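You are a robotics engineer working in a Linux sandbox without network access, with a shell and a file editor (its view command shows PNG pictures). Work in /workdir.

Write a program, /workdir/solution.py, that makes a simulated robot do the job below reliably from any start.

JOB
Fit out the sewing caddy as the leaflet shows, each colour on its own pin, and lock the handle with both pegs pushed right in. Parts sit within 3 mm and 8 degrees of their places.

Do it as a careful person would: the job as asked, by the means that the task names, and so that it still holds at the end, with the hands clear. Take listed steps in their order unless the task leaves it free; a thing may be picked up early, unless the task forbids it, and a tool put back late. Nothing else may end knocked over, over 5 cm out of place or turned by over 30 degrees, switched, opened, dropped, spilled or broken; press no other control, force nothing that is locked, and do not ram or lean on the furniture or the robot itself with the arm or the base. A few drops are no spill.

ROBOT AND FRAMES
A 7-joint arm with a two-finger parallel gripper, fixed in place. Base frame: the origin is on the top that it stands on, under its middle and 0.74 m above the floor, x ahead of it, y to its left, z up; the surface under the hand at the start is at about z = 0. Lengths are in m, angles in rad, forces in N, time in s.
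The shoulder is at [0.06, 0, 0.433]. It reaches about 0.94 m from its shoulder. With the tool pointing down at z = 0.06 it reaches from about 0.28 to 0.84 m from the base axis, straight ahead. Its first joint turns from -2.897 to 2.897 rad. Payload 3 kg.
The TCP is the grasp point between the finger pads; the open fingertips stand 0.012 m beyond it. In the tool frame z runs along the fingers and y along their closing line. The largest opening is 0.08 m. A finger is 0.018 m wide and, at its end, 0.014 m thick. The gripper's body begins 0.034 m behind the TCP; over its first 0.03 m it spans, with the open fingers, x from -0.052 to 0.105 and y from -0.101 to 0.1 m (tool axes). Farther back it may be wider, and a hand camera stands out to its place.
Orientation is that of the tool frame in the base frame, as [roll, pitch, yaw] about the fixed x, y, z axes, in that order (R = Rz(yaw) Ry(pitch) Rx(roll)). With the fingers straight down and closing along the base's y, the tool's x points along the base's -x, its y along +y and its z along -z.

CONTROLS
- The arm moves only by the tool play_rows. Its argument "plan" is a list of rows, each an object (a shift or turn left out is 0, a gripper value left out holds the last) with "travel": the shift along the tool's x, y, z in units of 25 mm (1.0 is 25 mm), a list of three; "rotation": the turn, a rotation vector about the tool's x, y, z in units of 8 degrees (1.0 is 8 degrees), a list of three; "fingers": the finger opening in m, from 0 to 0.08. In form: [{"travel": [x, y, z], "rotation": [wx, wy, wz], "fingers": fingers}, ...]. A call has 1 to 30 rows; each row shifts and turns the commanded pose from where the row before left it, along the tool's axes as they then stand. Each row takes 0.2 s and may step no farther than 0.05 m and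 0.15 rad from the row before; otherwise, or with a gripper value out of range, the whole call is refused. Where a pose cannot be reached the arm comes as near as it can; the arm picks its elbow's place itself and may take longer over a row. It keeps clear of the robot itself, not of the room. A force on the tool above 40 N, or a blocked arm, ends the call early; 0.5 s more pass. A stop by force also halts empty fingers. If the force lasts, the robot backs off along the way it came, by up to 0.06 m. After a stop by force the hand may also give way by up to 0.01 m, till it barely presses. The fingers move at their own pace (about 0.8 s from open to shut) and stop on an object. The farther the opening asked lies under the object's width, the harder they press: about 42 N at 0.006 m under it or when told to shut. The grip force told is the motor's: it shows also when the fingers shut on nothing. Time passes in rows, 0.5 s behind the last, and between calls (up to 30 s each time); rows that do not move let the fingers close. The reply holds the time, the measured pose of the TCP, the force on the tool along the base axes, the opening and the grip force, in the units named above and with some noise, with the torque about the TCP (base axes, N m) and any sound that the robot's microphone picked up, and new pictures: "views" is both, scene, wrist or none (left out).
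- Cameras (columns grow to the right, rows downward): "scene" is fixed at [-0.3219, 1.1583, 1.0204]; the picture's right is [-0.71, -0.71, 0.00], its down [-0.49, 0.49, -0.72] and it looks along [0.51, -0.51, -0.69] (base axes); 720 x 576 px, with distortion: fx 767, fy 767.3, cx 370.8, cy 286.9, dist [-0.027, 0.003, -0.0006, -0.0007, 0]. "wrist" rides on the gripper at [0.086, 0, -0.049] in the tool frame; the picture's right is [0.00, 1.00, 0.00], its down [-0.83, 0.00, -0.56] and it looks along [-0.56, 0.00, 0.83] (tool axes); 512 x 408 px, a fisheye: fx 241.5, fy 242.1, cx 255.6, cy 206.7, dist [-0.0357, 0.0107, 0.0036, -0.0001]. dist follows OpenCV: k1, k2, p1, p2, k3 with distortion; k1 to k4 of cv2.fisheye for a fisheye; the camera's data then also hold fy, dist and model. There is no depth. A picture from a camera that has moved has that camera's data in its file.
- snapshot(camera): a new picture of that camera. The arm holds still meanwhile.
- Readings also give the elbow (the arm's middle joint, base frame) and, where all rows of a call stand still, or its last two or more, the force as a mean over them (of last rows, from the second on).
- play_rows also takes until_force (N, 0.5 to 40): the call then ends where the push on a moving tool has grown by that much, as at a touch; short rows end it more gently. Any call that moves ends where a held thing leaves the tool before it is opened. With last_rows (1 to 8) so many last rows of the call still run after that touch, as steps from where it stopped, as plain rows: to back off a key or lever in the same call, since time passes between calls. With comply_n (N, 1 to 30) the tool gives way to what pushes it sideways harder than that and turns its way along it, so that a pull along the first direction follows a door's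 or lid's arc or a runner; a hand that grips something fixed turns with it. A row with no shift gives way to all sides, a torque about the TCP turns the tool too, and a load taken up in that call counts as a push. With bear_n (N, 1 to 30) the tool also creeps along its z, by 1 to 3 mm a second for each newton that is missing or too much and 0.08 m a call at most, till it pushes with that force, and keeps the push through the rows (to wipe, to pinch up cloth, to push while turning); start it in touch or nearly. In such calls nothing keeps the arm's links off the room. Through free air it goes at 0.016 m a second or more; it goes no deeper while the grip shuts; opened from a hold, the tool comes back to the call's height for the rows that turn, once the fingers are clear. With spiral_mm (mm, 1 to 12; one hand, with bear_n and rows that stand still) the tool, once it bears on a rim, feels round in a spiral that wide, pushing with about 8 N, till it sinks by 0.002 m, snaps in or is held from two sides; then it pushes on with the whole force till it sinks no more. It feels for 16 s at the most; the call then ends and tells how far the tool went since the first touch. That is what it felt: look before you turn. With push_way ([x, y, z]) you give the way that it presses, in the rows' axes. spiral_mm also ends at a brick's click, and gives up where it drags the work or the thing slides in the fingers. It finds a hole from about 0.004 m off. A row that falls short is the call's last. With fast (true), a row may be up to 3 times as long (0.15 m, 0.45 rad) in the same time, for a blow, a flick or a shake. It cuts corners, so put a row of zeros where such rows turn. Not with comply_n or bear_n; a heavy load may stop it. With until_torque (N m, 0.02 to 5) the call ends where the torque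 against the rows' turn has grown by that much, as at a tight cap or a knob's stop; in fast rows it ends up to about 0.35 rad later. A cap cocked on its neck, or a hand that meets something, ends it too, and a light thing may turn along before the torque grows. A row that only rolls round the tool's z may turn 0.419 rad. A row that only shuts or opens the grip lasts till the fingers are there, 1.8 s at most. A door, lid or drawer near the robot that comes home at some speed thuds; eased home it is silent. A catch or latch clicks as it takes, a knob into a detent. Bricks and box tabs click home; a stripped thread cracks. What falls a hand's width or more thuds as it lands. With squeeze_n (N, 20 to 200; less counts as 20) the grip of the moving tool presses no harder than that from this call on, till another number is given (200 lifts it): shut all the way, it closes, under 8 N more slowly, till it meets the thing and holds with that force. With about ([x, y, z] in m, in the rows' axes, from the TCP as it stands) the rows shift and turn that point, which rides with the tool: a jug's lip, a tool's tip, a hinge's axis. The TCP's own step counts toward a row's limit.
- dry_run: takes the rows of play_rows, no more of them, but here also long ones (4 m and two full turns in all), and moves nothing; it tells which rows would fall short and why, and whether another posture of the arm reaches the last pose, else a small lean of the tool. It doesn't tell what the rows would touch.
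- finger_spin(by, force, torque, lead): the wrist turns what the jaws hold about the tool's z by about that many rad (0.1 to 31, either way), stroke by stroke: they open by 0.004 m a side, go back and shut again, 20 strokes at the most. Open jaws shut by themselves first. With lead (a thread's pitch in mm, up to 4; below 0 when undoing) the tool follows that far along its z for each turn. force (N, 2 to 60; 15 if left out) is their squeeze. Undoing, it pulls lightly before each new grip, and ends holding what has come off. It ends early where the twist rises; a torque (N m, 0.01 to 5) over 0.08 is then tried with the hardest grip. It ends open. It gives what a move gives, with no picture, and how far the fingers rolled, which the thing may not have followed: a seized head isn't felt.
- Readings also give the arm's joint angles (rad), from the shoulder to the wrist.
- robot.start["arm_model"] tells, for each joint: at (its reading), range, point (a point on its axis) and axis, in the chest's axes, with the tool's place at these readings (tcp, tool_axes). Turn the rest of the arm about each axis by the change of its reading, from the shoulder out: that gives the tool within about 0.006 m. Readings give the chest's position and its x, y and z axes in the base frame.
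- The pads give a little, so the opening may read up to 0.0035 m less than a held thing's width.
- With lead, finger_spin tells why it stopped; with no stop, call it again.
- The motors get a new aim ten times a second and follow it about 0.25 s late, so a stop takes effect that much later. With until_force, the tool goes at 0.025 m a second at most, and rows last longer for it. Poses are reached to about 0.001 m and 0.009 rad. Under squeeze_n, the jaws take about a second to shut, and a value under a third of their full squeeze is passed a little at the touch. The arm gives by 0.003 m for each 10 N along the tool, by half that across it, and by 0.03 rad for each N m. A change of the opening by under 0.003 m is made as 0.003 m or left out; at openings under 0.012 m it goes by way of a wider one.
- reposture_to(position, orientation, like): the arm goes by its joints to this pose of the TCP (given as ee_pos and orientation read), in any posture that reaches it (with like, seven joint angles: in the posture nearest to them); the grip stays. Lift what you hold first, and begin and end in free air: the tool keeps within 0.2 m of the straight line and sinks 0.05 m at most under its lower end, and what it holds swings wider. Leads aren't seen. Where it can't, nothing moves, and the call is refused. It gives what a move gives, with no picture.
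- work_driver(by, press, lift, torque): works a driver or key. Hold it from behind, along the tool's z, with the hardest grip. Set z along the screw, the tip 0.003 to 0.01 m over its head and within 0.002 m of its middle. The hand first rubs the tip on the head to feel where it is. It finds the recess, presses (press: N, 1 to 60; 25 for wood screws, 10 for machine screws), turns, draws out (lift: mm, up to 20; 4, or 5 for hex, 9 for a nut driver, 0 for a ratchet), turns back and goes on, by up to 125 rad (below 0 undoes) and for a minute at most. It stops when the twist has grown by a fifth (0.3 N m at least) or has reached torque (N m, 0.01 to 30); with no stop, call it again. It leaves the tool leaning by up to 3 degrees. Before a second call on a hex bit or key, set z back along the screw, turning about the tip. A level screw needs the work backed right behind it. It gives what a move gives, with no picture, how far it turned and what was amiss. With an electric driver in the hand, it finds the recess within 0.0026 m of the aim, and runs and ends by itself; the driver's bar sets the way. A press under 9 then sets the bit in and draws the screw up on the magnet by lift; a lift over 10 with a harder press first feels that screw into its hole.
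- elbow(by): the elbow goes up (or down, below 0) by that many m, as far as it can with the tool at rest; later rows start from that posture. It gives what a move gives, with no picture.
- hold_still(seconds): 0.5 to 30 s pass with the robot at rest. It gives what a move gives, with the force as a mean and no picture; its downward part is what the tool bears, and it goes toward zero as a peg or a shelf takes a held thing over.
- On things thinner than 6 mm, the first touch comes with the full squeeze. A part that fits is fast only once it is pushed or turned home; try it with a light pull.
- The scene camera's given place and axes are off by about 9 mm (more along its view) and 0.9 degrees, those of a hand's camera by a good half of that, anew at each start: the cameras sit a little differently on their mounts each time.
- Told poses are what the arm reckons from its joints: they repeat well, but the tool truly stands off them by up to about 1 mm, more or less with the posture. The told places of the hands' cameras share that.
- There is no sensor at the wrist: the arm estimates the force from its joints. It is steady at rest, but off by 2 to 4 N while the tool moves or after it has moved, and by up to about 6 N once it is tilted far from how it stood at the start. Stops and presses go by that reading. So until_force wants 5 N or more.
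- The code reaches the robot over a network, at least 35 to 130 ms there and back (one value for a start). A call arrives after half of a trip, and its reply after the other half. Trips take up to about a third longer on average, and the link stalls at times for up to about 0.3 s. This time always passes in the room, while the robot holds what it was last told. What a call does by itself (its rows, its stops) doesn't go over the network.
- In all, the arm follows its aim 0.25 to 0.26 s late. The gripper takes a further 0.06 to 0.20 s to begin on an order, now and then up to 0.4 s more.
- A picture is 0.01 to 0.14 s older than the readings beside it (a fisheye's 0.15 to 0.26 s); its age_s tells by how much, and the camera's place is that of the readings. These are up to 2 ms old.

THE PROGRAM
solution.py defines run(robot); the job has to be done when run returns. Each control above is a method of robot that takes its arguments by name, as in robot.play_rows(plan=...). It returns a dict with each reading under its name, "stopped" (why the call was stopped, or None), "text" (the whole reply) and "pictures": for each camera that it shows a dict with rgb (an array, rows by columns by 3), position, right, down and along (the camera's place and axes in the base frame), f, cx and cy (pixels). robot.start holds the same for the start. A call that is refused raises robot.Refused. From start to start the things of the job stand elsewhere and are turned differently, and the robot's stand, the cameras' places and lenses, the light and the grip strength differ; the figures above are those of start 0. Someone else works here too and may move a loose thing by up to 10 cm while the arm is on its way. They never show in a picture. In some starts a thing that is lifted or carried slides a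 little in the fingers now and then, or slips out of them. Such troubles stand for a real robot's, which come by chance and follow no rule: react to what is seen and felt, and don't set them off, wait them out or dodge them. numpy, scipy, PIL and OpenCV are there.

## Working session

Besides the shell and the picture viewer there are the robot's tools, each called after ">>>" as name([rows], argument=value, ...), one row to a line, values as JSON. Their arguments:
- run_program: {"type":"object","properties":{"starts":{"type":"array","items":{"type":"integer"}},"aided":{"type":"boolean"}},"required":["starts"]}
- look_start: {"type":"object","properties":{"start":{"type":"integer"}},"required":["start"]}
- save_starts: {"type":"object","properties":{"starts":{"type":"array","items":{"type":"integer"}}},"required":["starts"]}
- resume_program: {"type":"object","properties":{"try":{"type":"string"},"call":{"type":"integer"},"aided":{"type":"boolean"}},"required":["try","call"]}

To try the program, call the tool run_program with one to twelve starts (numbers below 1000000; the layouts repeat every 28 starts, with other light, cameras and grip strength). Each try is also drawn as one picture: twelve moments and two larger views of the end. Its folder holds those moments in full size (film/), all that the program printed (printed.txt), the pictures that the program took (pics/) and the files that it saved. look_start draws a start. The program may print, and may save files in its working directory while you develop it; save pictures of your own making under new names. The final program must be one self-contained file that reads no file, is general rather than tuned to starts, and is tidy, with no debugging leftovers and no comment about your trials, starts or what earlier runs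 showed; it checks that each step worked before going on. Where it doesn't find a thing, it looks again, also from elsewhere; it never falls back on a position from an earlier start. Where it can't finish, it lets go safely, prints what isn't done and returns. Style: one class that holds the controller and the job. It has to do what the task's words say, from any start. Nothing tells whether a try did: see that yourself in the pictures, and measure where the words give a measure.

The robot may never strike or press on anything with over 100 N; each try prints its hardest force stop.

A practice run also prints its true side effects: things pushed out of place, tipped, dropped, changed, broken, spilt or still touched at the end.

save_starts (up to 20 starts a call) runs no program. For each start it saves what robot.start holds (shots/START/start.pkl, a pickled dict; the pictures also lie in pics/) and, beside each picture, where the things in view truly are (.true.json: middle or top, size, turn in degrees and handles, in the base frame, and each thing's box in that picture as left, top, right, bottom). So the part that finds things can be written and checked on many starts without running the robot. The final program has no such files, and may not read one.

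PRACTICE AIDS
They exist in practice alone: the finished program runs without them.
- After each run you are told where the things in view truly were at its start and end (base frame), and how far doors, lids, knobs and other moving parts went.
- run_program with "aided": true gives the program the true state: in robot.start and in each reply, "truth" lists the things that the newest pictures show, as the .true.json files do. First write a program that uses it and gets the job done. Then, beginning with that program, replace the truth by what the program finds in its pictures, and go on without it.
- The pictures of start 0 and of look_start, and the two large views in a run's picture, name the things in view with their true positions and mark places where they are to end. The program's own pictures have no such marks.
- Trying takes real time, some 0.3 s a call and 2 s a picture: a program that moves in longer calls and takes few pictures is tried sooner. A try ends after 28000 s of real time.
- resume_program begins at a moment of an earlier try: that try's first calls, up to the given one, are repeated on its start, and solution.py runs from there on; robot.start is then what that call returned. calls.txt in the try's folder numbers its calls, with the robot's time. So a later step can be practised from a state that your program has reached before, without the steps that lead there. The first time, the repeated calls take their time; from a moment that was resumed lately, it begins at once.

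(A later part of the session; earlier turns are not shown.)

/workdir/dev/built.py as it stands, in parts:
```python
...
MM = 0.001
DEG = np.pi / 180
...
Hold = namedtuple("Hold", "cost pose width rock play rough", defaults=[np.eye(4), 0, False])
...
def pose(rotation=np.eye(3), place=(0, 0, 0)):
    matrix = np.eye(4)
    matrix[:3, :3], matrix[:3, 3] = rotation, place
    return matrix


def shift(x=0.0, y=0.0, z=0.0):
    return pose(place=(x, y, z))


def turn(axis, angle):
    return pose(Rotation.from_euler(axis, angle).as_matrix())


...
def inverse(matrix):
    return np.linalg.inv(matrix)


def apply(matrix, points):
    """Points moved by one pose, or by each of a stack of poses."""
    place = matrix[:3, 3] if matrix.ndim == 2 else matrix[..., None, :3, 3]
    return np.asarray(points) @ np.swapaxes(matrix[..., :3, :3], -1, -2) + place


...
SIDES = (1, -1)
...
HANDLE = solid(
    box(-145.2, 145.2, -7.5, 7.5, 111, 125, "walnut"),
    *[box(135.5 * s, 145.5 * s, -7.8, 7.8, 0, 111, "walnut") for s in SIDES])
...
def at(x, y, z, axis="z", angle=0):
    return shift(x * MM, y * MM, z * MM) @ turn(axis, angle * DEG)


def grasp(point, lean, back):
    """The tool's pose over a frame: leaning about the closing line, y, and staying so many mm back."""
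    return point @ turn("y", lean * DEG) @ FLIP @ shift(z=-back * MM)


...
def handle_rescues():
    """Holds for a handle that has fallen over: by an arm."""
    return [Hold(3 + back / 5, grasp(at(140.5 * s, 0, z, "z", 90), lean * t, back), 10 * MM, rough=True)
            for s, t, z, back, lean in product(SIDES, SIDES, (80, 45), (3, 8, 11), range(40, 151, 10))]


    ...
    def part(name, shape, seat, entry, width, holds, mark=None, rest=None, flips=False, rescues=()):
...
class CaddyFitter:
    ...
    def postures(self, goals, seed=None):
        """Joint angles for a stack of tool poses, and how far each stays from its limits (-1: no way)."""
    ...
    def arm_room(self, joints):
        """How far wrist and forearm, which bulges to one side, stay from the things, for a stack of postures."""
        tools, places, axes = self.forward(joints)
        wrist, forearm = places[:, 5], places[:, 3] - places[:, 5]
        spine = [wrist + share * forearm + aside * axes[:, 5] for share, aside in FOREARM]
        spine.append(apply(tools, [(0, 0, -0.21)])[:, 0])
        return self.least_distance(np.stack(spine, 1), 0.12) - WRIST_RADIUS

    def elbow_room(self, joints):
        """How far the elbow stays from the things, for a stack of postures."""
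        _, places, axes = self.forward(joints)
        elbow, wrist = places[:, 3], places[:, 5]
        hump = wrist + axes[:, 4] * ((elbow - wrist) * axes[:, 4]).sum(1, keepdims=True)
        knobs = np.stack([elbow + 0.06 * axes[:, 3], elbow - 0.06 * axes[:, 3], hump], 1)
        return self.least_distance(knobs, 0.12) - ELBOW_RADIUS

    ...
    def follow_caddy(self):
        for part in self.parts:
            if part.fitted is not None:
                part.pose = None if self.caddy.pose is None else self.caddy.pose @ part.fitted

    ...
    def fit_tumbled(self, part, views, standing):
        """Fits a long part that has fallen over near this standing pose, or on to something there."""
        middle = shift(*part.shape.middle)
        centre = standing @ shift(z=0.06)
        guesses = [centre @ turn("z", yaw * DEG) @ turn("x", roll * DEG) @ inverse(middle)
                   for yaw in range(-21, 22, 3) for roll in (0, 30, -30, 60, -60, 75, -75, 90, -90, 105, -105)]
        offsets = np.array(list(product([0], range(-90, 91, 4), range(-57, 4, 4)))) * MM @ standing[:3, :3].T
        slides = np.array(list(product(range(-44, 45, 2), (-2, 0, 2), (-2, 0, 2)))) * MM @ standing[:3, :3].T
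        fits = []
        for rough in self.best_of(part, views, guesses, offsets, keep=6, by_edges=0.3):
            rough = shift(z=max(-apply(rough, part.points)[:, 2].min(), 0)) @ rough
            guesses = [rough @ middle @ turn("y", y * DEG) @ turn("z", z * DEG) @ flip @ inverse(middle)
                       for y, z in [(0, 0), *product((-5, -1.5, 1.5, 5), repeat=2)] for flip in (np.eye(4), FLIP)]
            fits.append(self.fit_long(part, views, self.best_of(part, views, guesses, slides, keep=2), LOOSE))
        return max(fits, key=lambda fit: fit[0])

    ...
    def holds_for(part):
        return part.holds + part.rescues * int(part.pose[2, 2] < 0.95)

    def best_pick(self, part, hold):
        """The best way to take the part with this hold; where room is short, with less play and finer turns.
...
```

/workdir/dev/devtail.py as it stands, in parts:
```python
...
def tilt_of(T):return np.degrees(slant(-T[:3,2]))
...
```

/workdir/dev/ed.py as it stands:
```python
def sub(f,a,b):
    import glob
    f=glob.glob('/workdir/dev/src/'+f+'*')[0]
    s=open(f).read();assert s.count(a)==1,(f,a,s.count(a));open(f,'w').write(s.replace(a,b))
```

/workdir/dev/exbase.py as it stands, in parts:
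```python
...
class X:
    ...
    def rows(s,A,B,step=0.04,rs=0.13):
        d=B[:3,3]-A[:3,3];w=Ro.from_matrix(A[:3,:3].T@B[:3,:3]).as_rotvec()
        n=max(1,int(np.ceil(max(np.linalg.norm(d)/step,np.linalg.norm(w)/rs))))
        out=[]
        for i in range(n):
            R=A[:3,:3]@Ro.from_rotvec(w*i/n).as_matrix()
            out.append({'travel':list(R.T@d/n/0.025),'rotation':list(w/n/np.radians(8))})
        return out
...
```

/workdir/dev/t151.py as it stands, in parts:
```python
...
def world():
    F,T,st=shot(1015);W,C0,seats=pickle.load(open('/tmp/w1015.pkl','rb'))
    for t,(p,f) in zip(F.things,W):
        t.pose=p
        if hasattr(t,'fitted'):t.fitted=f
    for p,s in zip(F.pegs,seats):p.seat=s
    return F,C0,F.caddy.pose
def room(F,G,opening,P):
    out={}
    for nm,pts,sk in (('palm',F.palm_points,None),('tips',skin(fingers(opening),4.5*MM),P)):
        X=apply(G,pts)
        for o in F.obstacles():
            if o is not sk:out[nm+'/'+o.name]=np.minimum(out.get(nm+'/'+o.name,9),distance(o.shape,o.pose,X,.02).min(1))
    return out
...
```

```bash
cd /workdir/dev; cat src/60_hand.py src/70_job.py
```

```text
    # ------------------------------------------------------------ handling

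    def take(self, part, plan):
        """Picks the part up, after a last look at it."""
        hold, width = plan.hold.pose, plan.hold.width
        variant = inverse(part.pose) @ plan.pick.where
        self.grip(plan.pick.opening)
        self.travel(plan.pick.first, plan.pick.joints)
        if self.track(part, [self.look()], np.eye(3)[:2], RESTING, by_edges=0.5) < SEEN:
            self.lose(part, "is not where it had been")
        goal = part.pose @ variant @ hold
        self.move(goal @ shift(z=-HOVER / 2), rest=1)
        self.feel(goal, 2 * MM, 8)
        if gap(self.tool, goal)[0] > 3 * MM:
            self.lose(part, "cannot be got at")
        self.grip(0)
        if not -4.5 * MM < self.opening - width < 4.5 * MM:
            self.lose(part, "did not come between the fingers")
        part.pose = twist(untwist(inverse(self.tool) @ goal) * (1, 0, 1, 0, 1, 0)) @ inverse(hold)
        part.held = True
        self.move(shift(z=36 * MM) @ self.aim, pace=3 * MM, rest=0)

    def let_go(self, part):
        part.pose, part.held = self.tool @ part.pose, False

    def release(self, part):
        self.let_go(part)
        self.grip(self.opening + 6 * MM)
        self.move(self.aim @ shift(z=-RETREAT), pace=4 * MM)

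    def track_held(self, part, views):
        """Refits the held part, which is likeliest to have slid downward; gives its agreement."""
        down = self.tool[2, :3] * (1, 0, 1)
        ways = np.eye(3)[::2] if part.mark else down[None]
        return self.track(part, views, ways, IN_HAND + np.r_[np.abs(down) * MM, 0, 0, 0])

    def carry(self, part, errands):
        """Carries the held part to just before the best of the errands' places that the arm gets to; gives that."""
        hold = Hold(0, inverse(part.pose), self.opening)
        ways = [(way.cost + errand.cost, way) for errand in errands for way in self.placings(part, hold, errand)]
        for cost, way in sorted(ways, key=lambda pair: pair[0])[:16]:
            if np.isfinite(cost) and self.reach(way.first, way.joints):
                return way.where
        raise RuntimeError(f"the hand cannot bring the {part.name} to its place")

    def insert(self, part):
        """Carries the part to its seat and puts it in, feeling round if it meets a rim.

        A long part goes in with a swirl: with one end on a rim it would tip in the fingers unfelt.
        """
        errand = self.seating(part)
        seat, entry = inverse(self.caddy.pose) @ self.carry(part, [errand]), errand.entry

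        def goal(back, aside=(0, 0)):
            return self.caddy.pose @ seat @ shift(*aside, back) @ inverse(part.pose)

        def short():
            return (inverse(self.caddy.pose @ seat) @ self.tool @ part.pose)[2, 3]

        if part.shape is PEG:
            self.move(shift(z=35 * MM) @ self.aim)
        for aside in [None, *PROBES[part.tries:]]:
            views = [self.look()]
            self.check_caddy(views)
            require(self.track_held(part, views) > SEEN, f"the {part.name} sits badly in the fingers")
            if aside is None:
                self.move(goal(entry + 4 * MM), pace=2 * MM)
                continue
            self.move(goal(entry + 3 * MM, aside), pace=2 * MM)
            swirl = zip(np.linspace(entry + 1 * MM, entry - 9 * MM, len(SWIRL)), aside + 1.2 * MM * unit(SWIRL))
            if part.mark or self.lead([goal(*row) for row in swirl] + [goal(entry - 9 * MM, aside)], until_force=18):
                self.feel(goal(-1 * MM, aside), 1.5 * MM, 14 if part.shape is PEG else 8)
            if short() < max(entry - 6 * MM, entry / 2) + 2 * MM * (part.shape is PEG):
                for force in (12, 18, 24):
                    if short() > 1.5 * MM:
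                        self.lead([goal(short() - 2.5 * MM, beside) for beside in [*SWIRL, (0, 0), (0, 0)]])
                        self.feel(goal(-force * GIVE), 1.5 * MM, force)
                part.tries, part.presses = part.tries + 1, 0
                return self.release(part)
            self.move(goal(entry + 4 * MM, aside), pace=2 * MM)
        raise RuntimeError(f"the {part.name} does not go in")

    def set_down(self, part, *errands):
        place = self.carry(part, errands)
        self.track_held(part, [self.look()])
        goal = place @ inverse(part.pose)
        self.move(shift(z=8 * MM) @ goal, pace=3 * MM)
        self.feel(shift(z=-1.5 * MM) @ goal, 1 * MM, 6)
        self.release(part)
        part.pose, part.last, part.sure, part.shifts = place, place, False, part.shifts + 1

    def press(self, part):
        """Pushes a part that has started in its seat home, with the shut fingertips.

        The push from above reaches well past the seat, as a caddy that overhangs the mat rocks away.
        """
        back, opening = self.off_seat(part)[1], 8 * MM * (part.shape is BOBBIN)
        errand = Errand(0, self.caddy.pose @ part.seat @ part.alike[:len(SPINS)], max(back, 1 * MM))
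        top = shift(20 * MM * (part.shape is CROSS_DIVIDER), 0, part.points[:, 2].max())
        holds = [top @ turn("y", lean) @ FLIP @ shift(-8 * MM * np.sign(lean), 0, -11 * MM) for lean in LEANS]
        way, hold = min(((self.placings(part, Hold(0, hold, opening - 5 * MM), errand)[0], hold) for hold in holds),
                        key=lambda pair: pair[0].cost)
        require(np.isfinite(way.cost), f"the fingers cannot get behind the {part.name}")
        self.grip(opening)
        self.travel(way.first, way.joints)
        self.move(way.where @ shift(z=back + 4 * MM) @ hold, pace=3 * MM)
        beyond = (6 if part.shape is PEG else 16) * MM
        self.feel(way.where @ shift(z=-beyond) @ hold, 1 * MM, 24 if part.presses else 18)
        part.presses += 1
        self.move(way.first, pace=3 * MM)
        self.grip(0.06)
        self.move(self.aim @ shift(z=-30 * MM))

    def shove(self, step):
        """Pushes the caddy over the mat by this step, and finds it again."""
        way, start = self.shoving(step), self.caddy.pose
        ahead = start[:3, :3] @ unit(step)
        self.grip(way.opening)
        self.travel(way.first, way.joints)
        self.move(way.where, pace=4 * MM)
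        self.feel(shift(*(norm(step) + 6 * MM) * ahead) @ way.where, 2 * MM, 28)
        self.caddy.pose = start @ shift(*step)
        self.follow_caddy()
        try:
            self.move(shift(*-8 * MM * ahead) @ self.aim, pace=3 * MM)
            self.move(self.aim @ shift(z=-HOVER), pace=5 * MM)
            self.grip(0.08)
            require(self.find_caddy(self.look_round(self.caddy.pose[:3, 3], 0.32)), "the caddy is not to be seen")
        finally:
            self.caddy.shoved += (inverse(start) @ self.caddy.pose)[:3, 3]

    def off_seat(self, part):
        """How far the part is beside its seat, how far its higher end is back from it, and how far it is askew."""
        where = inverse(self.caddy.pose @ part.seat) @ part.pose
        offsets = apply(where, part.ends) - part.shape.middle
        tilt = slant((where @ part.alike)[:, :3, 2]).min()
        swerve = 0 if part.mark else np.arccos(min(abs(where[0, 0]), 1))
        return np.array([norm(offsets.mean(0)[:2]), offsets[:, 2].max(), max(tilt, swerve)])

    def is_home(self, part, leeway=1):
        limits = np.array([2.5 * MM, 1.2 * MM if part.shape is PEG else 2 * MM, 6 * DEG])
        return (self.off_seat(part) < leeway * limits).all()

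    def check_seat(self, part):
        """Measures how the part that was just let go sits; a long one or a peg is looked at from its side too."""
        views = [self.look()]
        if not part.mark or part.shape is PEG:
            target = self.caddy.pose @ part.seat @ shift(*part.shape.middle)
            target[:3, :3] = self.caddy.pose[:3, :3] if part.mark else target[:3, :3]
            away = 0.16 if part.mark else 0.22
            views += self.look_at(target, away, -90, 40) or self.look_at(target, away, 90, 40)
        self.check_caddy(views)
        if self.fit_seated(part, views) < SEEN:
            self.lose(part, "is not in its seat")
        part.last = part.pose

    # ------------------------------------------------------------ the job

    def make_way(self, part):
        """Moves off a loose part that keeps the hand from this one or from its seat, or else the caddy."""
        def nearest(others, points):
            return sorted(others, key=lambda other: distance(other.shape, other.pose, points, 0.5).min())

        ends = np.array([where[:3, 3] + height * UP for where in (part.pose, self.caddy.pose @ part.seat)
                         for height in (0.03, 0.1)])
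        loose = nearest([other for other in self.loose_parts() if other is not part], ends)
        for group in [[other] for other in loose[:4]] + [loose] * (len(loose) > 1):
            with self.in_thought():
                for other in group:
                    other.pose = None
                plan = self.best_plan(part)
            if not plan:
                continue
            hand = plan.pick.where @ plan.hold.pose
            other = nearest(group, apply(hand, self.palm_points))[0]
            if plan := self.plan(other, self.shifting(other, hand)):
                self.take(other, plan)
                self.set_down(other, plan.errand)
                other.berth = BERTH
                return self.search(other)
        part.sure = False
        cost, step = self.best_shove(part) if np.isinf(self.effort(part)) else (np.inf, None)
        require(np.isfinite(cost), f"there is no way to grasp the {part.name}")
        self.shove(step)

    def make_room(self):
        """Pushes the empty caddy aside if the hand would have too little room for a peg in the end."""
        with self.in_thought():
            self.leaflet.berth = BERTH
            cramped = np.isinf(self.peg_efforts(self.seating_effort)).any()
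            cost, step = self.best_shove() if cramped else (np.inf, None)
        if cost < HOPELESS:
            self.shove(step)
        return True

    def advance(self, part):
        """Does the next thing that the part needs."""
        started = (self.off_seat(part) < (3 * MM, part.entry - (2 if part.mark else 5) * MM, 10 * DEG)).all()
        if started and (part.presses < 2 or part.shape is PEG):
            self.press(part)
        elif plan := self.best_plan(part):
            self.take(part, plan)
            if not plan.errand.entry:
                return self.set_down(part, plan.errand)
            self.insert(part)
        else:
            return self.make_way(part)
        self.check_seat(part)

    def recover(self):
        """Gets the hand free after a mishap. What it holds is put down in a free spot, or else straight below."""
        for part in self.in_hand():
            with suppress(RuntimeError):
                self.set_down(part, *self.shifting(part))
        for part in self.in_hand():
            self.feel(shift(z=-self.tool[2, 3]) @ self.aim, 4 * MM, 6)
            self.release(part)
            part.last, part.lost = part.pose, True
        if self.tool[2, 3] < 0.15:
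            self.grip(self.opening + PLAY)
            self.feel(self.aim @ shift(z=-RETREAT), 4 * MM, 15)

    def persist(self, step, *arguments):
        """Repeats a step till it tells that it is done, starting afresh after each mishap."""
        self.mishaps, troubled = [], False
        for _ in range(ATTEMPTS):
            try:
                if troubled:
                    self.recover()
                troubled = False
                if step(*arguments):
                    return
            except RuntimeError as mishap:
                print(f"Trying again: {mishap}.")
                self.mishaps, troubled = self.mishaps + [self.tool], True
        raise RuntimeError("no attempt is left")

    def install(self, part):
        """Takes a part one step nearer to its seat, once all that was lost is found; tells whether it is home."""
        part.berth = 0
        for other in self.parts:
            if other.lost or other is part and not part.sure:
                self.search(other)
        if not self.is_home(part):
            self.advance(part)
        if part.sure and self.is_home(part):
            part.fitted = inverse(self.caddy.pose) @ part.pose
        return part.fitted is not None

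    def inspect(self):
        """Looks the caddy over from all sides, and marks the parts that no longer sit right."""
        self.grip(0.08)
        views = self.look_round(apply(self.caddy.pose, (0, 0, 0.04)), 0.26)
        require(len(views) > 1, "the hand cannot get round the caddy")
        self.check_caddy(views)
        for part in [part for part in self.parts if part.fitted is not None]:
            if self.fit_seated(part, views) < SEEN / 2 or not self.is_home(part, leeway=2):
                part.last, part.fitted, part.sure = part.pose, None, False
        return True

    def fit_out(self, parts):
        """Installs these parts in their order, and sees to it that they have stayed in place."""
        for looked_over in (False, True):
            if looked_over:
                self.persist(self.inspect)
            for part in parts:
                if part.fitted is None:
                    self.persist(self.install, part)

    def retire(self):
        """Lets go of what is still held, where it is safe, and lifts the hand clear."""
        self.recover()
        self.feel(shift(z=max(0.2 - self.tool[2, 3], 0.02)) @ self.aim, 5 * MM, 15)

    def run(self):
        """Does the job. The handle goes on only once all that lies under it has been looked over."""
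        try:
            self.persist(self.survey)
            self.persist(self.make_room)
            self.fit_out(self.parts[:-3])
            self.fit_out(self.parts)
        except RuntimeError as mishap:
            print(f"Giving up: {mishap}.")
        with suppress(RuntimeError):
            self.retire()
        left = [part.name for part in self.parts if part.fitted is None]
        print(f"Not fitted: {', '.join(left)}." if left else "The caddy is fitted out and its handle locked.")


def run(robot):
    CaddyFitter(robot).run()
```

```bash
cd /workdir/dev; cat t149.py; echo ------; cat t150.py; echo ------; cat t151.py; echo -----; cat plain.py; cat ed2.py; cat mk.sh
```

```text
from plain import *
F,V,T=plain('058_1011',10)
F.find_parts(F.parts,V);F.pair_pegs()
for k in (0,1):F.parts[k].fitted=F.parts[k].seat
F.follow_caddy();H=F.parts[13];print('rest',fmt(H.pose))
p=F.plan(H,F.shifting(H));print('before',p and (p.cost,fmt(p.hold.pose),p.pick.cost))
print(F.K[14:26])
V=[F.view(k) for k in (104,109)]+[F.view(k) for k in F.K[-4:]]
H.last=H.pose;H.lost=True;F.find_parts([H],V[2:]);print('after',fmt(H.pose),fmt(inverse(F.mat.pose)@H.pose),'%.2f'%F.agreement(H,V[2:])[0],apply(H.pose,H.shape.middle))
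show([draw(F,v,[H],1) for v in V],3)
p=F.plan(H,F.shifting(H));print('after',p and (p.cost,fmt(p.hold.pose),p.pick.cost))
pickle.dump([(t.pose,getattr(t,'fitted',None)) for t in F.things],open('/tmp/w1011.pkl','wb'))
for h in H.holds:
    for a in H.alike:
        G=H.pose@a@h.pose
        if tilt_of(G)<50:
            j,m=F.postures(np.array([G,shift(z=.04)@G,G@shift(z=-HOVER)]))
            if m[0]>0:print(fmt(h.pose).round(),'tilt %.0f'%tilt_of(G),m,why(F,G,.023,H))
------
from plain import *
F,V,T=plain('058_1015',10)
F.find_parts(F.pegs,V);F.pair_pegs();P=F.pegs[0]
print([fmt(p.pose) for p in F.pegs if p.pose is not None])
for p in F.parts[:14]:p.fitted=p.seat
F.follow_caddy();C0=F.caddy.pose
print([k for k in F.K if 470<k<680])
V=[F.view(k) for k in F.K[-4:]];F.find_caddy(V);print(fmt(inverse(C0)@F.caddy.pose));C1=F.caddy.pose
F.find_parts([P],V);print(fmt(P.pose),apply(P.pose,P.shape.middle),P.pose[:3,2],F.agreement(P,V))
pickle.dump(([(t.pose,getattr(t,'fitted',None)) for t in F.things],C0,[p.seat for p in F.pegs]),open('/tmp/w1015.pkl','wb'))
for C in (C0,C1):
    F.caddy.pose=C;F.follow_caddy()
    print('seat',[F.seating_effort(p) for p in F.pegs],'pick',F.cheapest(F.holds_for(P),lambda h:F.best_pick(P,h)))
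    p=F.best_plan(P);print(p and (p.cost,fmt(p.hold.pose),p.pick.cost,p.errand.cost),flush=True)
------
from lib import *
def world():
    F,T,st=shot(1015);W,C0,seats=pickle.load(open('/tmp/w1015.pkl','rb'))
    for t,(p,f) in zip(F.things,W):
        t.pose=p
        if hasattr(t,'fitted'):t.fitted=f
    for p,s in zip(F.pegs,seats):p.seat=s
    return F,C0,F.caddy.pose
def room(F,G,opening,P):
    out={}
    for nm,pts,sk in (('palm',F.palm_points,None),('tips',skin(fingers(opening),4.5*MM),P)):
        X=apply(G,pts)
        for o in F.obstacles():
            if o is not sk:out[nm+'/'+o.name]=np.minimum(out.get(nm+'/'+o.name,9),distance(o.shape,o.pose,X,.02).min(1))
    return out
if __name__=='__main__':
    F,C0,C1=world();P=F.pegs[0];rng=np.random.default_rng(0)
    for kind in ('ends','head'):
        rows=[];G=[]
        for n in range(2500):
            roll=rng.uniform(0,360);skew=rng.uniform(-20,20) if kind=='ends' else rng.uniform(-45,45);s=rng.choice([1,-1]);back=rng.uniform(3,9);lean=rng.uniform(-50,50)
            if kind=='ends':h=grasp(at(0,0,20,'x',90*s)@turn('z',skew*DEG)@turn('x',lean/5*DEG),0,back)
            else:h=grasp(at(0,0,32,'x',skew),90*s+lean,back+3)
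            g=P.pose@turn('z',roll*DEG)@h
            if tilt_of(g)<65:rows.append((roll,skew,s,back,lean,tilt_of(g)));G.append(g)
        G=np.array(G);rows=np.array(rows);j,m=F.postures(G);ok=m>.025;G,rows,m,j=G[ok],rows[ok],m[ok],j[ok]
        for name,C,bare in (('start',C0,1),('full',C0,0),('shoved',C1,0),('shoved bare',C1,1)):
            F.caddy.pose=C;F.follow_caddy()
            if bare:
                for p in F.parts[:14]:p.pose=None
            R=room(F,G,(.047 if kind=='ends' else .028),P);names=list(R);A=np.array([R[n]+(.002 if 'tips' in n else 0) for n in names]+[F.arm_room(j)+.004,F.elbow_room(j)+.004]);names+=['arm','elbow']
            print(kind,name,len(G))
            for k in np.argsort(-A.min(0))[:3]:print('   ',rows[k].round(),'m%.2f'%m[k],'q',j[k].round(1),[(names[i],round(A[i,k]*1e3,1)) for i in np.argsort(A[:,k])[:3]])
-----
from lib import *
def plain(run,keys):
    """a fitter surveyed from a plain run's pictures"""
    n=int(run.split('_')[1]);F,T,st=shot(n);D=folder(run)+'/pics/';K=sorted(int(os.path.basename(f)[:3]) for f in glob.glob(D+'*_wrist.png'))[1:]
    def view(k,opening=.08):
        p=json.load(open(D+'%03d_wrist.json'%k));p['rgb']=cv2.imread(D+'%03d_wrist.png'%k)[:,:,::-1].copy()
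        F.tool=told_camera(p)@inverse(F.told_mount);F.opening=opening;return F.view_of(p)
    F.view=view;F.K=K
    F.set_mat(mat_from_truth(T));F.caddy.pose=caddy_truth(T)
    for p in F.parts:p.pose=None if p.mark else F.mat.pose@p.rest
    V=[view(k,o) for k,o in zip(K,TOUR_OPENINGS)][:keys];F.find_pads(V);F.polish(F.mat,V,[F.mat.pose],slack(5,.3,.1,1));F.set_mat(F.mat.pose);F.find_caddy(V)
    F.refine([(F.caddy,slack(3,2,2,1))],V,(4,3,2,1.5),calibrate=True)
    for p in F.pegs:p.last=F.mat.pose@p.rest
    return F,V,T
import sys;sys.path.insert(0,'/workdir/dev')
from ed import sub
exec(sys.stdin.read())
#!/bin/bash
cd /workdir/dev; if [ -n "$1" ]; then cat src/*.py devtail.py "$@" > ../solution.py; else cat src/*.py > ../solution.py; fi
python -m py_compile ../solution.py && wc -l ../solution.py
```

```bash
cd /workdir/dev; cat lib.py | head -80; python ed2.py <<'E'
sub('42_','''                   for yaw in range(-21, 22, 3) for roll in (0, 30, -30, 60, -60, 75, -75, 90, -90, 105, -105)]''','''                   for yaw in range(-21, 22, 3) for s in SIDES for roll in s * np.array([3, 10, 30, 60, 75, 90, 105])]''')
sub('50_','''        return part.holds + part.rescues * int(part.pose[2, 2] < 0.95)''','''        return part.holds + part.rescues * int(part.pose[2, 2] < 0.95 or part.shape is HANDLE)''')
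sub('20_','''    """Holds for a handle that has fallen over: by an arm."""
    return [Hold(3 + back / 5,''','''    """Holds for a handle that has fallen over or leans away: by an arm."""
    return [Hold(5 + back / 5,''')
E
./mk.sh; OMP_NUM_THREADS=1 timeout 560 python t149.py
```

```text
import sys,glob,pickle,time,os,json;sys.path.insert(0,'/workdir/dev')
_src=''.join(open(f).read() for f in sorted(glob.glob('/workdir/dev/src/*.py')))
open('/workdir/dev/built.py','w').write(_src)
exec(compile(_src,'/workdir/dev/built.py','exec'))
exec(compile(open('/workdir/dev/devtail.py').read(),'/workdir/dev/devtail.py','exec'))
np.set_printoptions(precision=2,suppress=True,linewidth=200)
def offline(start):
    return CaddyFitter(SimpleNamespace(start=start))
def draw(F,v,items,zoom=2,size=None,at=None):
    im=cv2.resize((255*(v.lens['rgb']/255.)**0.7).astype(np.uint8)[:,:,::-1],None,fx=zoom,fy=zoom,interpolation=cv2.INTER_CUBIC);U=[np.zeros((0,2))]
    for it in items:
        if it.pose is None:continue
        P,T=F.edges(it,v,8/zoom);uv=project(v.lens,F.camera(v),P);U.append(uv)
        for u in uv:cv2.circle(im,tuple(np.round(((u+0.5)*zoom-0.5)*4).astype(int)),4,(0,255,0),-1,cv2.LINE_AA,2)
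    if size:
        c=(project(v.lens,F.camera(v),at) if at is not None else np.vstack(U).mean(0) if len(np.vstack(U)) else np.zeros(2))*zoom
        return cv2.getRectSubPix(im,size if isinstance(size,tuple) else (size,size),(float(c[0]),float(c[1])))
    return im
def label(im,t): return cv2.putText(im.copy(),str(t),(4,16),0,0.5,(0,255,255),1,cv2.LINE_AA)
def show(ims,nc=1):
    h=max(i.shape[0] for i in ims);w=max(i.shape[1] for i in ims)
    ims=[cv2.copyMakeBorder(i,0,h-i.shape[0],0,w-i.shape[1],0) for i in ims]
    while len(ims)%nc: ims.append(ims[0]*0)
    cv2.imwrite('/workdir/pics/a.png',np.vstack([np.hstack(ims[i:i+nc]) for i in range(0,len(ims),nc)]))
SURVEYS={int(f.split('start')[1].split('/')[0]):f for f in sorted(glob.glob('/workdir/runs/00[89]_start*/log.pkl')) if 'start8' not in f}
def load(s):
    L=pickle.load(open(SURVEYS[s],'rb'));F=offline(L[0]);V=[]
    for r in L[1:]:
        F.note(r);V.append(F.view_of(r['pictures']['wrist']));V[-1].opening=r['width']
    return F,V,L
def shot(s):
    st=pickle.load(open(f'/workdir/shots/{s}/start.pkl','rb'));F=offline(st)
    T=json.load(open(glob.glob(f'/workdir/shots/{s}/pics/*scene*.true.json')[0]));T=T['things'] if isinstance(T,dict) else T
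    return F,T,st
def why(F,G,opening,part=None):
    out=[]
    for nm,pts in (('palm',F.palm_points),('tips',skin(fingers(opening),4.5*MM))):
        P=apply(G,pts)
        for o in F.obstacles():
            if o is part and nm=='tips':continue
            d=distance(o.shape,o.pose,P,.02)
            if d.min()<(.008 if nm=='palm' else .002):out.append('%s/%s %.0f@%s'%(nm,o.name,d.min()*1e3,(pts[d.argmin()]*1e3).round().astype(int)))
    j,m=F.postures(G[None]);return 'm%.2f q4 %.2f '%(m[0],j[0,3])+'; '.join(out)
def folder(run):
    a,_,b=run.partition('_');return glob.glob(f'/workdir/runs/{a}_start{b}' if b else f'/workdir/runs/{a}_*')[0]
def replay(run):
    return pickle.load(open(folder(run)+'/log.pkl','rb'))
def reply(L,n):
    r=dict(L[n][2]);r['pictures']={k:{**p,'rgb':cv2.imdecode(p['rgb'],1)} for k,p in r['pictures'].items()};return r
def view_at(F,L,n,on_hand=True):
    k=max(k for k in range(n+1) if 'ee_pos' in L[k][2]);held=[(p,p.held) for p in F.parts]
    for p,_ in held:p.held=False
    F.note(L[k][2])
    for p,h in held:p.held=h
    return F.view_of(reply(L,n)['pictures']['wrist' if on_hand else 'scene'],on_hand)
def restore(L,st):
    F=offline(reply(L,0));F.mount=st['mount'];F.tints=dict(st['tints']);V=[]
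    for n,on_hand,nudge in st['views']:
        V.append(view_at(F,L,n,on_hand));V[-1].nudge=nudge.copy()
    F.note(L[max(k for k in range(st['call']+1) if 'ee_pos' in L[k][2])][2])
    for t,d in zip(F.things,st['things']):vars(t).update(d)
    if np.ndim(F.caddy.shoved)==0:F.caddy.shoved=np.zeros(3)
    LOG[:]=L[:st['call']+1]
    return F,V,[F.things[k] for k in st['items']]
def sight(lens, camera, pixels):
    """Unit rays through pixels for a camera at the given pose."""
    x, y = (pixels[..., 0] - lens["cx"]) / lens["f"], (pixels[..., 1] - lens["cy"]) / lens["fy"]
    k, fisheye = lens["dist"], lens["model"] == "fisheye"
    bent = true = np.hypot(x, y) + 1e-12
    for _ in range(6):
        true = bent / np.polyval([*k[3::-1], 1] if fisheye else [k[4], k[1], k[0], 1], true * true)
    angle = true if fisheye else np.arctan(true)
    return np.stack([np.sin(angle) * x / bent, np.sin(angle) * y / bent, np.cos(angle)], -1) @ camera[:3, :3].T
1809 ../solution.py
rest [328.5  837.58   8.99  -0.76  -0.2   -0.3 ]
before (np.float64(12.26896458832077), array([   0.  ,    0.  ,  118.  , -139.57,   -7.64,   -6.47]), np.float64(2.6031880028874426))
[75, 80, 91, 93, 100, 104, 109, 121, 124, 128, 133, 137]
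after [328.56 836.41  10.91  -9.33   0.04   0.12] [-336.93  -88.17   11.65   -9.27    0.07   90.06] 0.54 [0.33 0.85 0.07]
after (np.float64(18.40225833234568), array([140.5 ,   7.07,  88.43, 180.  ,  40.  ,  90.  ]), np.float64(2.4296517691117736))
```

```bash
cd /workdir/dev; cat src/30_arm.py | sed -n 1,250p
```

```text
class CaddyFitter:
    """The robot's controller and the job."""

    def __init__(self, robot):
        self.robot = robot
        model, chest = robot.start["arm_model"], robot.start["chest position"]
        self.home, self.limits = np.array(model["at"]), np.array(model["range"])
        self.limits[3, 0] = STRETCHED_ELBOW
        self.pivots, self.axes = np.array(model["point"]) + chest, unit(np.array(model["axis"]))
        self.home_tool = pose(Rotation.from_matrix(np.transpose(model["tool_axes"])).as_matrix(),
                              np.add(model["tcp"], chest))
        self.palm_points = skin(PALM, 11 * MM)
        self.mat, self.table, self.rests = thing("mat", MAT), thing("table", TABLE), thing("rests", RESTS)
        self.leaflet, self.caddy = thing("leaflet", LEAFLET), thing("caddy", CADDY, shoved=np.zeros(3))
        self.parts = kit()
        self.pegs = self.parts[-2:]
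        self.things = [self.mat, self.table, self.rests, self.leaflet, self.caddy,
                       thing("pedestal", PEDESTAL, np.eye(4)), *self.parts]
        self.tints, self.dice, self.mishaps = {}, np.random.default_rng(0), []
        self.note(robot.start)
        self.aim = self.tool
        self.mount = self.told_mount = inverse(self.tool) @ told_camera(robot.start["pictures"]["wrist"])

    # ------------------------------------------------------------ kinematics

    def forward(self, joints):
        """Tool poses, joint places and joint axes for a stack of postures."""
        chain, places, axes = np.eye(4)[None].repeat(len(joints), 0), [], []
        for angles, pivot, axis in zip((joints - self.home).T, self.pivots, self.axes):
            places.append(chain[:, :3, :3] @ pivot + chain[:, :3, 3])
            axes.append(chain[:, :3, :3] @ axis)
            link = np.eye(4)[None].repeat(len(joints), 0)
            link[:, :3, :3] = Rotation.from_rotvec(np.outer(angles, axis)).as_matrix()
            link[:, :3, 3] = pivot - link[:, :3, :3] @ pivot
            chain = chain @ link
        return chain @ self.home_tool, np.stack(places, 1), np.stack(axes, 1)

    def postures(self, goals, seed=None):
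        """Joint angles for a stack of tool poses, and how far each stays from its limits (-1: no way)."""
        if seed is None:
            wrist = goals[:, :3, 3] - 0.2 * goals[:, :3, 2] - self.pivots[0]
            seed = np.tile([0, 0.4, 0, 2.1, 0, 0.65, 0], (len(goals), 1))
            seed[:, 0] = np.arctan2(wrist[:, 1], wrist[:, 0])
            neutral = self.forward(seed)[0]
            x, y = np.einsum("nij,nik->knj", neutral[:, :3, :2], goals[:, :3, :2])
            roll = np.arctan2(x[:, 1] - y[:, 0], x[:, 0] + y[:, 1])
            seed[:, 6] = (roll - self.limits[6].mean() + np.pi) % (2 * np.pi) - np.pi + self.limits[6].mean()
        joints = np.broadcast_to(seed, (len(goals), 7))
        low, high = self.limits.T
        for left in range(50, 0, -1):
            tools, places, axes = self.forward(joints)
            turns = Rotation.from_matrix(goals[:, :3, :3] @ tools[:, :3, :3].transpose(0, 2, 1)).as_rotvec()
            error = np.c_[goals[:, :3, 3] - tools[:, :3, 3], 0.3 * turns]
            levers = np.dstack([np.cross(axes, tools[:, None, :3, 3] - places), 0.3 * axes])
            jacobian = levers.transpose(0, 2, 1)
            solver = levers @ inverse(jacobian @ levers + 1e-4 * np.eye(6))
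            ease = np.maximum(low + 0.35 - joints, 0) - np.maximum(joints - high + 0.35, 0)
            ease[:, 2] -= 0.15 * joints[:, 2]
            ease[:, 4] -= 0.3 * joints[:, 4] * np.exp(-(joints[:, 5] / 0.25) ** 2)
            ease = ease[..., None] * (left > 8)
            step = (solver @ (error[..., None] - jacobian @ ease) + ease)[..., 0]
            joints = np.clip(joints + step / np.maximum(1, np.abs(step).max(1, keepdims=True) / 0.3), low, high)
        margin = np.minimum(joints - low, high - joints).min(1)
        return joints, np.where(norm(error, axis=1) < 1 * MM, margin, -1)

    # ------------------------------------------------------------ moving

    def note(self, reply):
        """Takes in a reply's readings; tells whether the call ran to its end."""
        self.tool = pose(Rotation.from_euler("xyz", reply["orientation"]).as_matrix(), reply["ee_pos"])
        self.joints, self.opening, self.reply = np.array(reply["joint angles"]), reply["width"], reply
        ran = not reply["stopped"] and not any("out of reach" in key for key in reply)
        if not ran:
            self.aim = self.tool
        for part in self.in_hand():
            if self.opening < 1.2 * MM or "left the tool" in (reply["stopped"] or ""):
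                self.let_go(part)
                self.lose(part, "slipped out of the fingers")
        return ran

    def lead(self, stops, **options):
        """Leads the tool through these poses, one a row; tells whether it got to the last."""
        for batch in (stops[k:k + 30] for k in range(0, len(stops), 30)):
            steps = [untwist(inverse(one) @ other) for one, other in zip([self.aim, *batch], batch)]
            rows = [{"travel": step[:3], "rotation": step[3:]} for step in np.round(steps / ROW, 6).tolist()]
            self.aim = batch[-1]
            if not self.note(self.robot.play_rows(plan=rows, **options)):
                return False
        return True

    def line_to(self, goal, pace):
        way, spin = gap(self.aim, goal)
        count = int(np.ceil(max(way / pace, spin / 0.1, 1)))
        return [blend(self.aim, goal, (k + 1) / count) for k in range(count)]

    def move(self, goal, pace=0.025, rest=2):
        """Moves the tool straight to a pose, by at most `pace` a row."""
        require(self.lead(self.line_to(goal, pace) + [goal] * rest), "the arm was held up")

    def feel(self, goal, pace, force):
        """Moves the tool straight toward a pose, till it meets this force."""
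        start, way = self.aim, (goal - self.aim)[:3, 3]
        if not self.lead(self.line_to(goal, pace) + [goal] * 2, until_force=force):
            self.aim = blend(start, goal, way @ (self.tool - start)[:3, 3] / (way @ way + 1e-12))

    def grip(self, opening):
        self.note(self.robot.play_rows(plan=[{"fingers": float(np.clip(opening, 0, 0.08))}]))

    def exits(self, tool, joints, load):
        """The poses that the tool can rise to with its load, straight or moving to the middle or off the base.

        Dearer are those that twist the upper arm or lead past a joint's limit, where the elbow may swing round,
        and those that raise a part so far out that it could fall out of reach.
        """
        hub = HUB if self.mat.pose is None else apply(self.mat.pose, (0, -0.2, 0))
        ways = unit(np.array([hub - tool[:3, 3], tool[:3, 3] - self.pivots[0]])[:, :2])
        vias = np.array([shift(*step @ ways, max(level - tool[2, 3], 0)) @ tool for level, step in DETOURS])
        lines = np.linspace(tool, vias, 9)
        raised, margins = self.postures(vias, joints)
        room = self.least_distance(apply(np.vstack(lines), load), 8 * MM).reshape(len(lines), -1)
        stays = np.array([np.allclose(via, tool) for via in vias])
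        strain = 0.4 * np.maximum(np.abs(raised[:, 2]) - 0.35, 0) + 0.2 * (self.postures(lines[4], joints)[1] < 0.06)
        strain += 2 * np.maximum(norm((vias[:, :3, 3] - self.pivots[0])[:, :2], axis=1) - 0.68, 0) * len(self.in_hand())
        return [Exit(level, 0, tool, joints) if stays[k] else Exit(level, sum(step) + strain[k], vias[k], raised[k])
                for k, (level, step) in enumerate(DETOURS)
                if stays[k] or margins[k] > 0.03 and room[:, k].min() > room[0, k] - 2 * MM]

    def clear(self, one, other, load, room):
        """Whether the arm and its load keep this much room as the joints go from one posture to the other."""
        swing = np.linspace(one, other, 25)
        elbow = self.elbow_room(swing)
        return (self.arm_room(swing).min() > room and elbow.min() > min(elbow[0] - 3 * MM, 0)
                and self.least_distance(apply(self.forward(swing)[0], load), 2 * room).min() > room)

    def route(self, goal, joints, load):
        """An exit and the postures from there toward a goal: the least detour, else by high postures; or None."""
        def high(end):
            return np.where(np.isnan(HIGH_POSTURE), end.joints, HIGH_POSTURE)

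        ends = self.exits(self.tool, self.joints, load), self.exits(goal, joints, load)
        pairs = [(out, back) for out, back in product(*ends) if out.level == back.level]
        for out, back in sorted(pairs, key=lambda pair: pair[0].level + pair[0].cost + pair[1].cost):
            if self.clear(out.joints, back.joints, load, ROOM):
                return out, [back.joints]
        for room in (ROOM, ROOM / 2):
            out, back = (next((end for end in side if self.clear(end.joints, high(end), load, room)), None)
                         for side in ends)
            if out and back:
                return out, [high(out), high(back), back.joints]
        return None

    def swing(self, joints, halvings=3):
        """Goes by the joints to a posture, in halves if the robot refuses the whole; tells whether it got there."""
        goal = self.forward(joints[None])[0][0]
        try:
            reply = self.robot.reposture_to(position=list(goal[:3, 3]), like=list(joints),
                                            orientation=list(Rotation.from_matrix(goal[:3, :3]).as_euler("xyz")))
        except self.robot.Refused:
            return halvings > 0 and all(self.swing(stop, halvings - 1) for stop in ((self.joints + joints) / 2, joints))
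        self.aim = goal
        require(self.note(reply), "the arm was held up")
        return True

    def reach(self, goal, joints):
        """Brings the tool to a pose and posture; tells whether there was a way.

        If the arm comes to its exit in another posture than was foreseen, that is made good or the way planned anew.
        """
        load = np.vstack([self.palm_points, skin(fingers(self.opening), 8 * MM)]
                         + [apply(part.pose, part.points) for part in self.in_hand()])
        for _ in range(4):
            if not (route := self.route(goal, joints, load)):
                break
            out, stops = route
            if gap(self.tool, out.pose)[0] > 2 * MM:
                self.lead(self.line_to(out.pose, 0.025))
                require(not self.reply["stopped"], "the arm was held up")
            for detour in ([], [out.joints]):
                if self.clear(self.joints, (detour + stops)[0], load, 0.4 * ROOM):
                    if arrived := all(self.swing(stop) for stop in detour + stops):
                        self.move(goal)
                    return arrived and abs(self.joints[2]) < TWISTED_ARM
        return False

    def travel(self, goal, joints):
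        require(self.reach(goal, joints), "there is no clear way for the arm")

    # ------------------------------------------------------------ clearance

    def in_hand(self):
        return [part for part in self.parts if part.held]

    def loose_parts(self):
        return [part for part in self.parts if part.pose is not None and part.fitted is None]

    def obstacles(self):
        return [other for other in self.things if other.pose is not None and not other.held]

    def least_distance(self, points, within, skip=None):
        """How near each stack of points comes to the things, less the berth that they are to be given."""
        stacked = tuple(range(1, points.ndim - 1))
        return np.min([distance(other.shape, other.pose, points, within + other.berth).min(stacked) - other.berth
                       for other in self.obstacles() if other is not skip], 0)

    def arm_room(self, joints):
        """How far wrist and forearm, which bulges to one side, stay from the things, for a stack of postures."""
        tools, places, axes = self.forward(joints)
        wrist, forearm = places[:, 5], places[:, 3] - places[:, 5]
        spine = [wrist + share * forearm + aside * axes[:, 5] for share, aside in FOREARM]
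        spine.append(apply(tools, [(0, 0, -0.21)])[:, 0])
        return self.least_distance(np.stack(spine, 1), 0.12) - WRIST_RADIUS

    def elbow_room(self, joints):
        """How far the elbow stays from the things, for a stack of postures."""
        _, places, axes = self.forward(joints)
        elbow, wrist = places[:, 3], places[:, 5]
        hump = wrist + axes[:, 4] * ((elbow - wrist) * axes[:, 4]).sum(1, keepdims=True)
        knobs = np.stack([elbow + 0.06 * axes[:, 3], elbow - 0.06 * axes[:, 3], hump], 1)
        return self.least_distance(knobs, 0.12) - ELBOW_RADIUS

    def rate(self, paths, opening, part=None):
        """Costs and first postures of short paths (a stack of stacks of tool poses); inf where barred.

        Each mishap makes the paths that end like it dearer, and leaves more to chance.
        """
        cost, joints = tilt_cost(paths[:, -1]), np.zeros((len(paths), 7))
        for mishap in self.mishaps:
            off = inverse(mishap) @ paths[:, -1]
            cost += 3 * ((norm(off[:, :3, 3], axis=1) < 20 * MM) & (np.trace(off[:, :3, :3], 0, 1, 2) > 2.8))
            cost += 0.6 * self.dice.random(len(cost))
        hand = ((skin(fingers(opening), 4.5 * MM), 0.5 * MM, 6 * MM, part), (self.palm_points, 2 * MM, 14 * MM, None))
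        for (poses, weight), (points, least, ample, skip) in product(((paths[:, -1:], 0), (paths, 3)), hand):
            if len(free := np.flatnonzero(np.isfinite(cost))):
                room = self.least_distance(apply(poses[free], points), ample, skip)
                cost[free] += np.where(room > least, weight * ((ample - room) / (ample - least)) ** 2, np.inf)
        if len(free := np.flatnonzero(np.isfinite(cost))):
            last, last_margin = self.postures(paths[free, -1])
            joints[free], first_margin = self.postures(paths[free, 0], last)
            margin = np.minimum(first_margin, last_margin)
            strain = np.maximum([np.abs(joints[free] - last).max(1), np.abs(joints[free, 2])], 0.35) - 0.35
            cost[free] += 4 * strain[0] + np.minimum(12 * strain[1], 4)
            room = np.min([self.arm_room(last), self.elbow_room(last), self.elbow_room(joints[free])], 0)
            cost[free] += np.where((margin > 0.025) & (room > 0),
                                   30 * np.maximum(0.35 - margin, 0) ** 2 + 4 * (margin < 0.08), np.inf)
        return cost, joints
```

```bash
cd /workdir/dev; cat > t152.py <<'E'
from t151 import *
F,C0,C1=world();P=F.pegs[0]
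print(fmt(inverse(C0)@C1),fmt(inverse(F.mat.pose)@P.pose),apply(P.pose,P.shape.middle))
for name,C in (('shoved',C1),('shoved45',C0@shift(-.045)),('start',C0)):
  F.caddy.pose=C;F.follow_caddy();t=time.time();print(name)
  for tip,skew,back,s in product((0,7,-7,12,-12),(0,12,-12),(5,8.5,10),SIDES):
    over=grasp(at(0,0,20,'x',90*s)@turn('z',skew*DEG)@turn('x',tip*DEG),0,back)
    h=Hold(0,over,40*MM,rough=True);w=F.best_pick(P,h)
    if np.isfinite(w.cost):print(tip,skew,back,s,'%.1f'%w.cost,'tilt %.0f'%tilt_of(w.where@over),flush=True)
  print(time.time()-t)
E
OMP_NUM_THREADS=1 timeout 560 python t152.py
```

```text
[-37.93   1.28  -0.08   0.14   0.18   0.12] [ 205.01 -250.13   18.1   179.27   87.36  -12.55] [0.17 0.16 0.02]
shoved
2.353215456008911
shoved45
2.3610293865203857
start
2.713054895401001
```

```bash
cd /workdir/dev; cat > t153.py <<'E'
from t151 import *
F,C0,C1=world();P=F.pegs[0]
F.caddy.pose=C0@shift(-.045);F.follow_caddy()
rng=np.random.default_rng(1);rows=[];G=[]
for n in range(9000):
    roll=rng.uniform(0,360);skew=rng.uniform(-25,25);s=rng.choice([1,-1]);back=rng.uniform(4,13);tip=rng.uniform(-20,20);aside=rng.uniform(-6,6)
    h=grasp(at(aside,0,20,'x',90*s)@turn('z',skew*DEG)@turn('x',tip*DEG),0,back)
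    g=P.pose@turn('z',roll*DEG)@h
    if tilt_of(g)<65:rows.append((roll,skew,s,back,tip,aside,tilt_of(g)));G.append(g)
G=np.array(G);rows=np.array(rows);j,m=F.postures(G);ok=m>.025;G,rows,m,j=G[ok],rows[ok],m[ok],j[ok]
R=room(F,G,.0435,P);names=list(R);A=np.array([R[n]+(.0015 if 'tips' in n else 0) for n in names]+[F.arm_room(j)+.002,F.elbow_room(j)+.002]);names+=['arm','elbow']
print(len(G))
for k in np.argsort(-A.min(0))[:15]:print('   ',rows[k].round(),'m%.2f'%m[k],'q',j[k].round(1),[(names[i],round(A[i,k]*1e3,1)) for i in np.argsort(A[:,k])[:4]])
E
OMP_NUM_THREADS=1 timeout 560 python t153.py; python - <<'E'
import cv2,glob
fs=sorted(glob.glob('/workdir/runs/058_start1015/pics/*_wrist.png'))
print(len(fs),fs[-8:])
import numpy as np
ims=[cv2.imread(f) for f in fs[-4:]]
cv2.imwrite('/workdir/pics/a.png',np.vstack([np.hstack(ims[:2]),np.hstack(ims[2:])]))
E
```

```text
2413
    [134.   2.  -1.  10.  -2.   1.  44.] m0.34 q [ 0.4  0.7  0.2  2.7  1.   0.5 -0.2] [('tips/mat', np.float64(3.0)), ('palm/handle', np.float64(5.2)), ('tips/table', np.float64(6.0)), ('palm/caddy', np.float64(6.5))]
    [130.   3.  -1.   7.  -2.   5.  40.] m0.23 q [-0.1  0.8  0.5  2.8  0.1  0.2  0.4] [('tips/mat', np.float64(2.7)), ('palm/caddy', np.float64(4.3)), ('palm/handle', np.float64(4.9)), ('tips/table', np.float64(5.6))]
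    [299.  12.   1.  13.  -0.  -1.  29.] m0.16 q [ 0.1  0.7  0.4  2.9 -0.  -0.  -2.7] [('palm/caddy', np.float64(2.6)), ('palm/pedestal', np.float64(3.5)), ('tips/mat', np.float64(4.6)), ('tips/table', np.float64(7.6))]
    [302.   3.   1.  13.   1.   1.  32.] m0.17 q [-0.   0.8  0.4  2.9 -0.   0.  -2.6] [('palm/mat', np.float64(2.4)), ('palm/handle', np.float64(3.6)), ('palm/caddy', np.float64(4.7)), ('tips/mat', np.float64(5.1))]
    [115.   3.  -1.  13.  -1.   4.  25.] m0.12 q [ 0.2  0.7  0.3  2.9 -0.1 -0.1  0.7] [('palm/pedestal', np.float64(2.4)), ('palm/caddy', np.float64(3.0)), ('tips/mat', np.float64(7.8)), ('tips/table', np.float64(10.8))]
    [143.  -1.  -1.  12.  -4.   4.  53.] m0.42 q [ 0.4  0.7  0.1  2.6  0.9  0.7 -0.1] [('palm/mat', np.float64(2.2)), ('palm/caddy', np.float64(2.9)), ('tips/mat', np.float64(4.9)), ('palm/table', np.float64(5.2))]
    [142.  -0.  -1.   9.  -5.   4.  52.] m0.40 q [ 0.4  0.7  0.1  2.6  0.9  0.7 -0.2] [('palm/mat', np.float64(2.1)), ('palm/caddy', np.float64(3.1)), ('tips/mat', np.float64(3.6)), ('palm/table', np.float64(5.1))]
    [134.  -5.  -1.   9.  -6.   3.  43.] m0.31 q [ 0.2  0.7  0.3  2.7  0.9  0.4 -0.1] [('tips/mat', np.float64(2.0)), ('palm/pedestal', np.float64(4.3)), ('tips/table', np.float64(5.0)), ('palm/caddy', np.float64(6.3))]
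    [125.  19.  -1.  12.   3.   2.  35.] m0.21 q [0.  0.7 0.4 2.8 0.  0.2 0.3] [('tips/mat', np.float64(1.8)), ('palm/caddy', np.float64(2.5)), ('tips/table', np.float64(4.8)), ('palm/pedestal', np.float64(5.5))]
    [124.  -1.  -1.  10.  -4.  -2.  34.] m0.18 q [-0.1  0.8  0.4  2.9 -0.   0.   0.6] [('tips/mat', np.float64(1.8)), ('palm/pedestal', np.float64(3.5)), ('tips/table', np.float64(4.8)), ('palm/caddy', np.float64(8.7))]
    [130.   8.  -1.  10.  -3.   4.  41.] m0.23 q [-0.1  0.8  0.5  2.8  0.2  0.2  0.3] [('tips/mat', np.float64(1.5)), ('palm/handle', np.float64(4.0)), ('tips/table', np.float64(4.5)), ('palm/caddy', np.float64(5.5))]
    [127.  -2.  -1.  11. -12.   1.  37.] m0.16 q [-0.3  0.9  0.5  2.9 -0.1 -0.   0.5] [('tips/mat', np.float64(1.3)), ('palm/pedestal', np.float64(3.4)), ('tips/table', np.float64(4.0)), ('arm', np.float64(9.9))]
    [128.  -6.  -1.  12.  -9.   0.  37.] m0.17 q [-0.2  0.9  0.5  2.9 -0.   0.   0.6] [('palm/pedestal', np.float64(1.3)), ('tips/mat', np.float64(3.6)), ('tips/table', np.float64(6.5)), ('palm/caddy', np.float64(11.1))]
    [125.  24.  -1.   5.  12.   5.  32.] m0.22 q [0.3 0.7 0.3 2.8 0.  0.2 0.3] [('tips/mat', np.float64(1.2)), ('palm/caddy', np.float64(2.0)), ('palm/pedestal', np.float64(2.1)), ('tips/table', np.float64(4.2))]
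    [124.  -2.  -1.   6.  -6.   4.  34.] m0.17 q [-0.1  0.8  0.4  2.9 -0.   0.   0.6] [('tips/mat', np.float64(1.1)), ('palm/pedestal', np.float64(2.3)), ('tips/table', np.float64(3.8)), ('palm/caddy', np.float64(9.1))]
158 ['/workdir/runs/058_start1015/pics/769_wrist.png', '/workdir/runs/058_start1015/pics/772_wrist.png', '/workdir/runs/058_start1015/pics/776_wrist.png', '/workdir/runs/058_start1015/pics/780_wrist.png', '/workdir/runs/058_start1015/pics/784_wrist.png', '/workdir/runs/058_start1015/pics/792_wrist.png', '/workdir/runs/058_start1015/pics/796_wrist.png', '/workdir/runs/058_start1015/pics/800_wrist.png']
```

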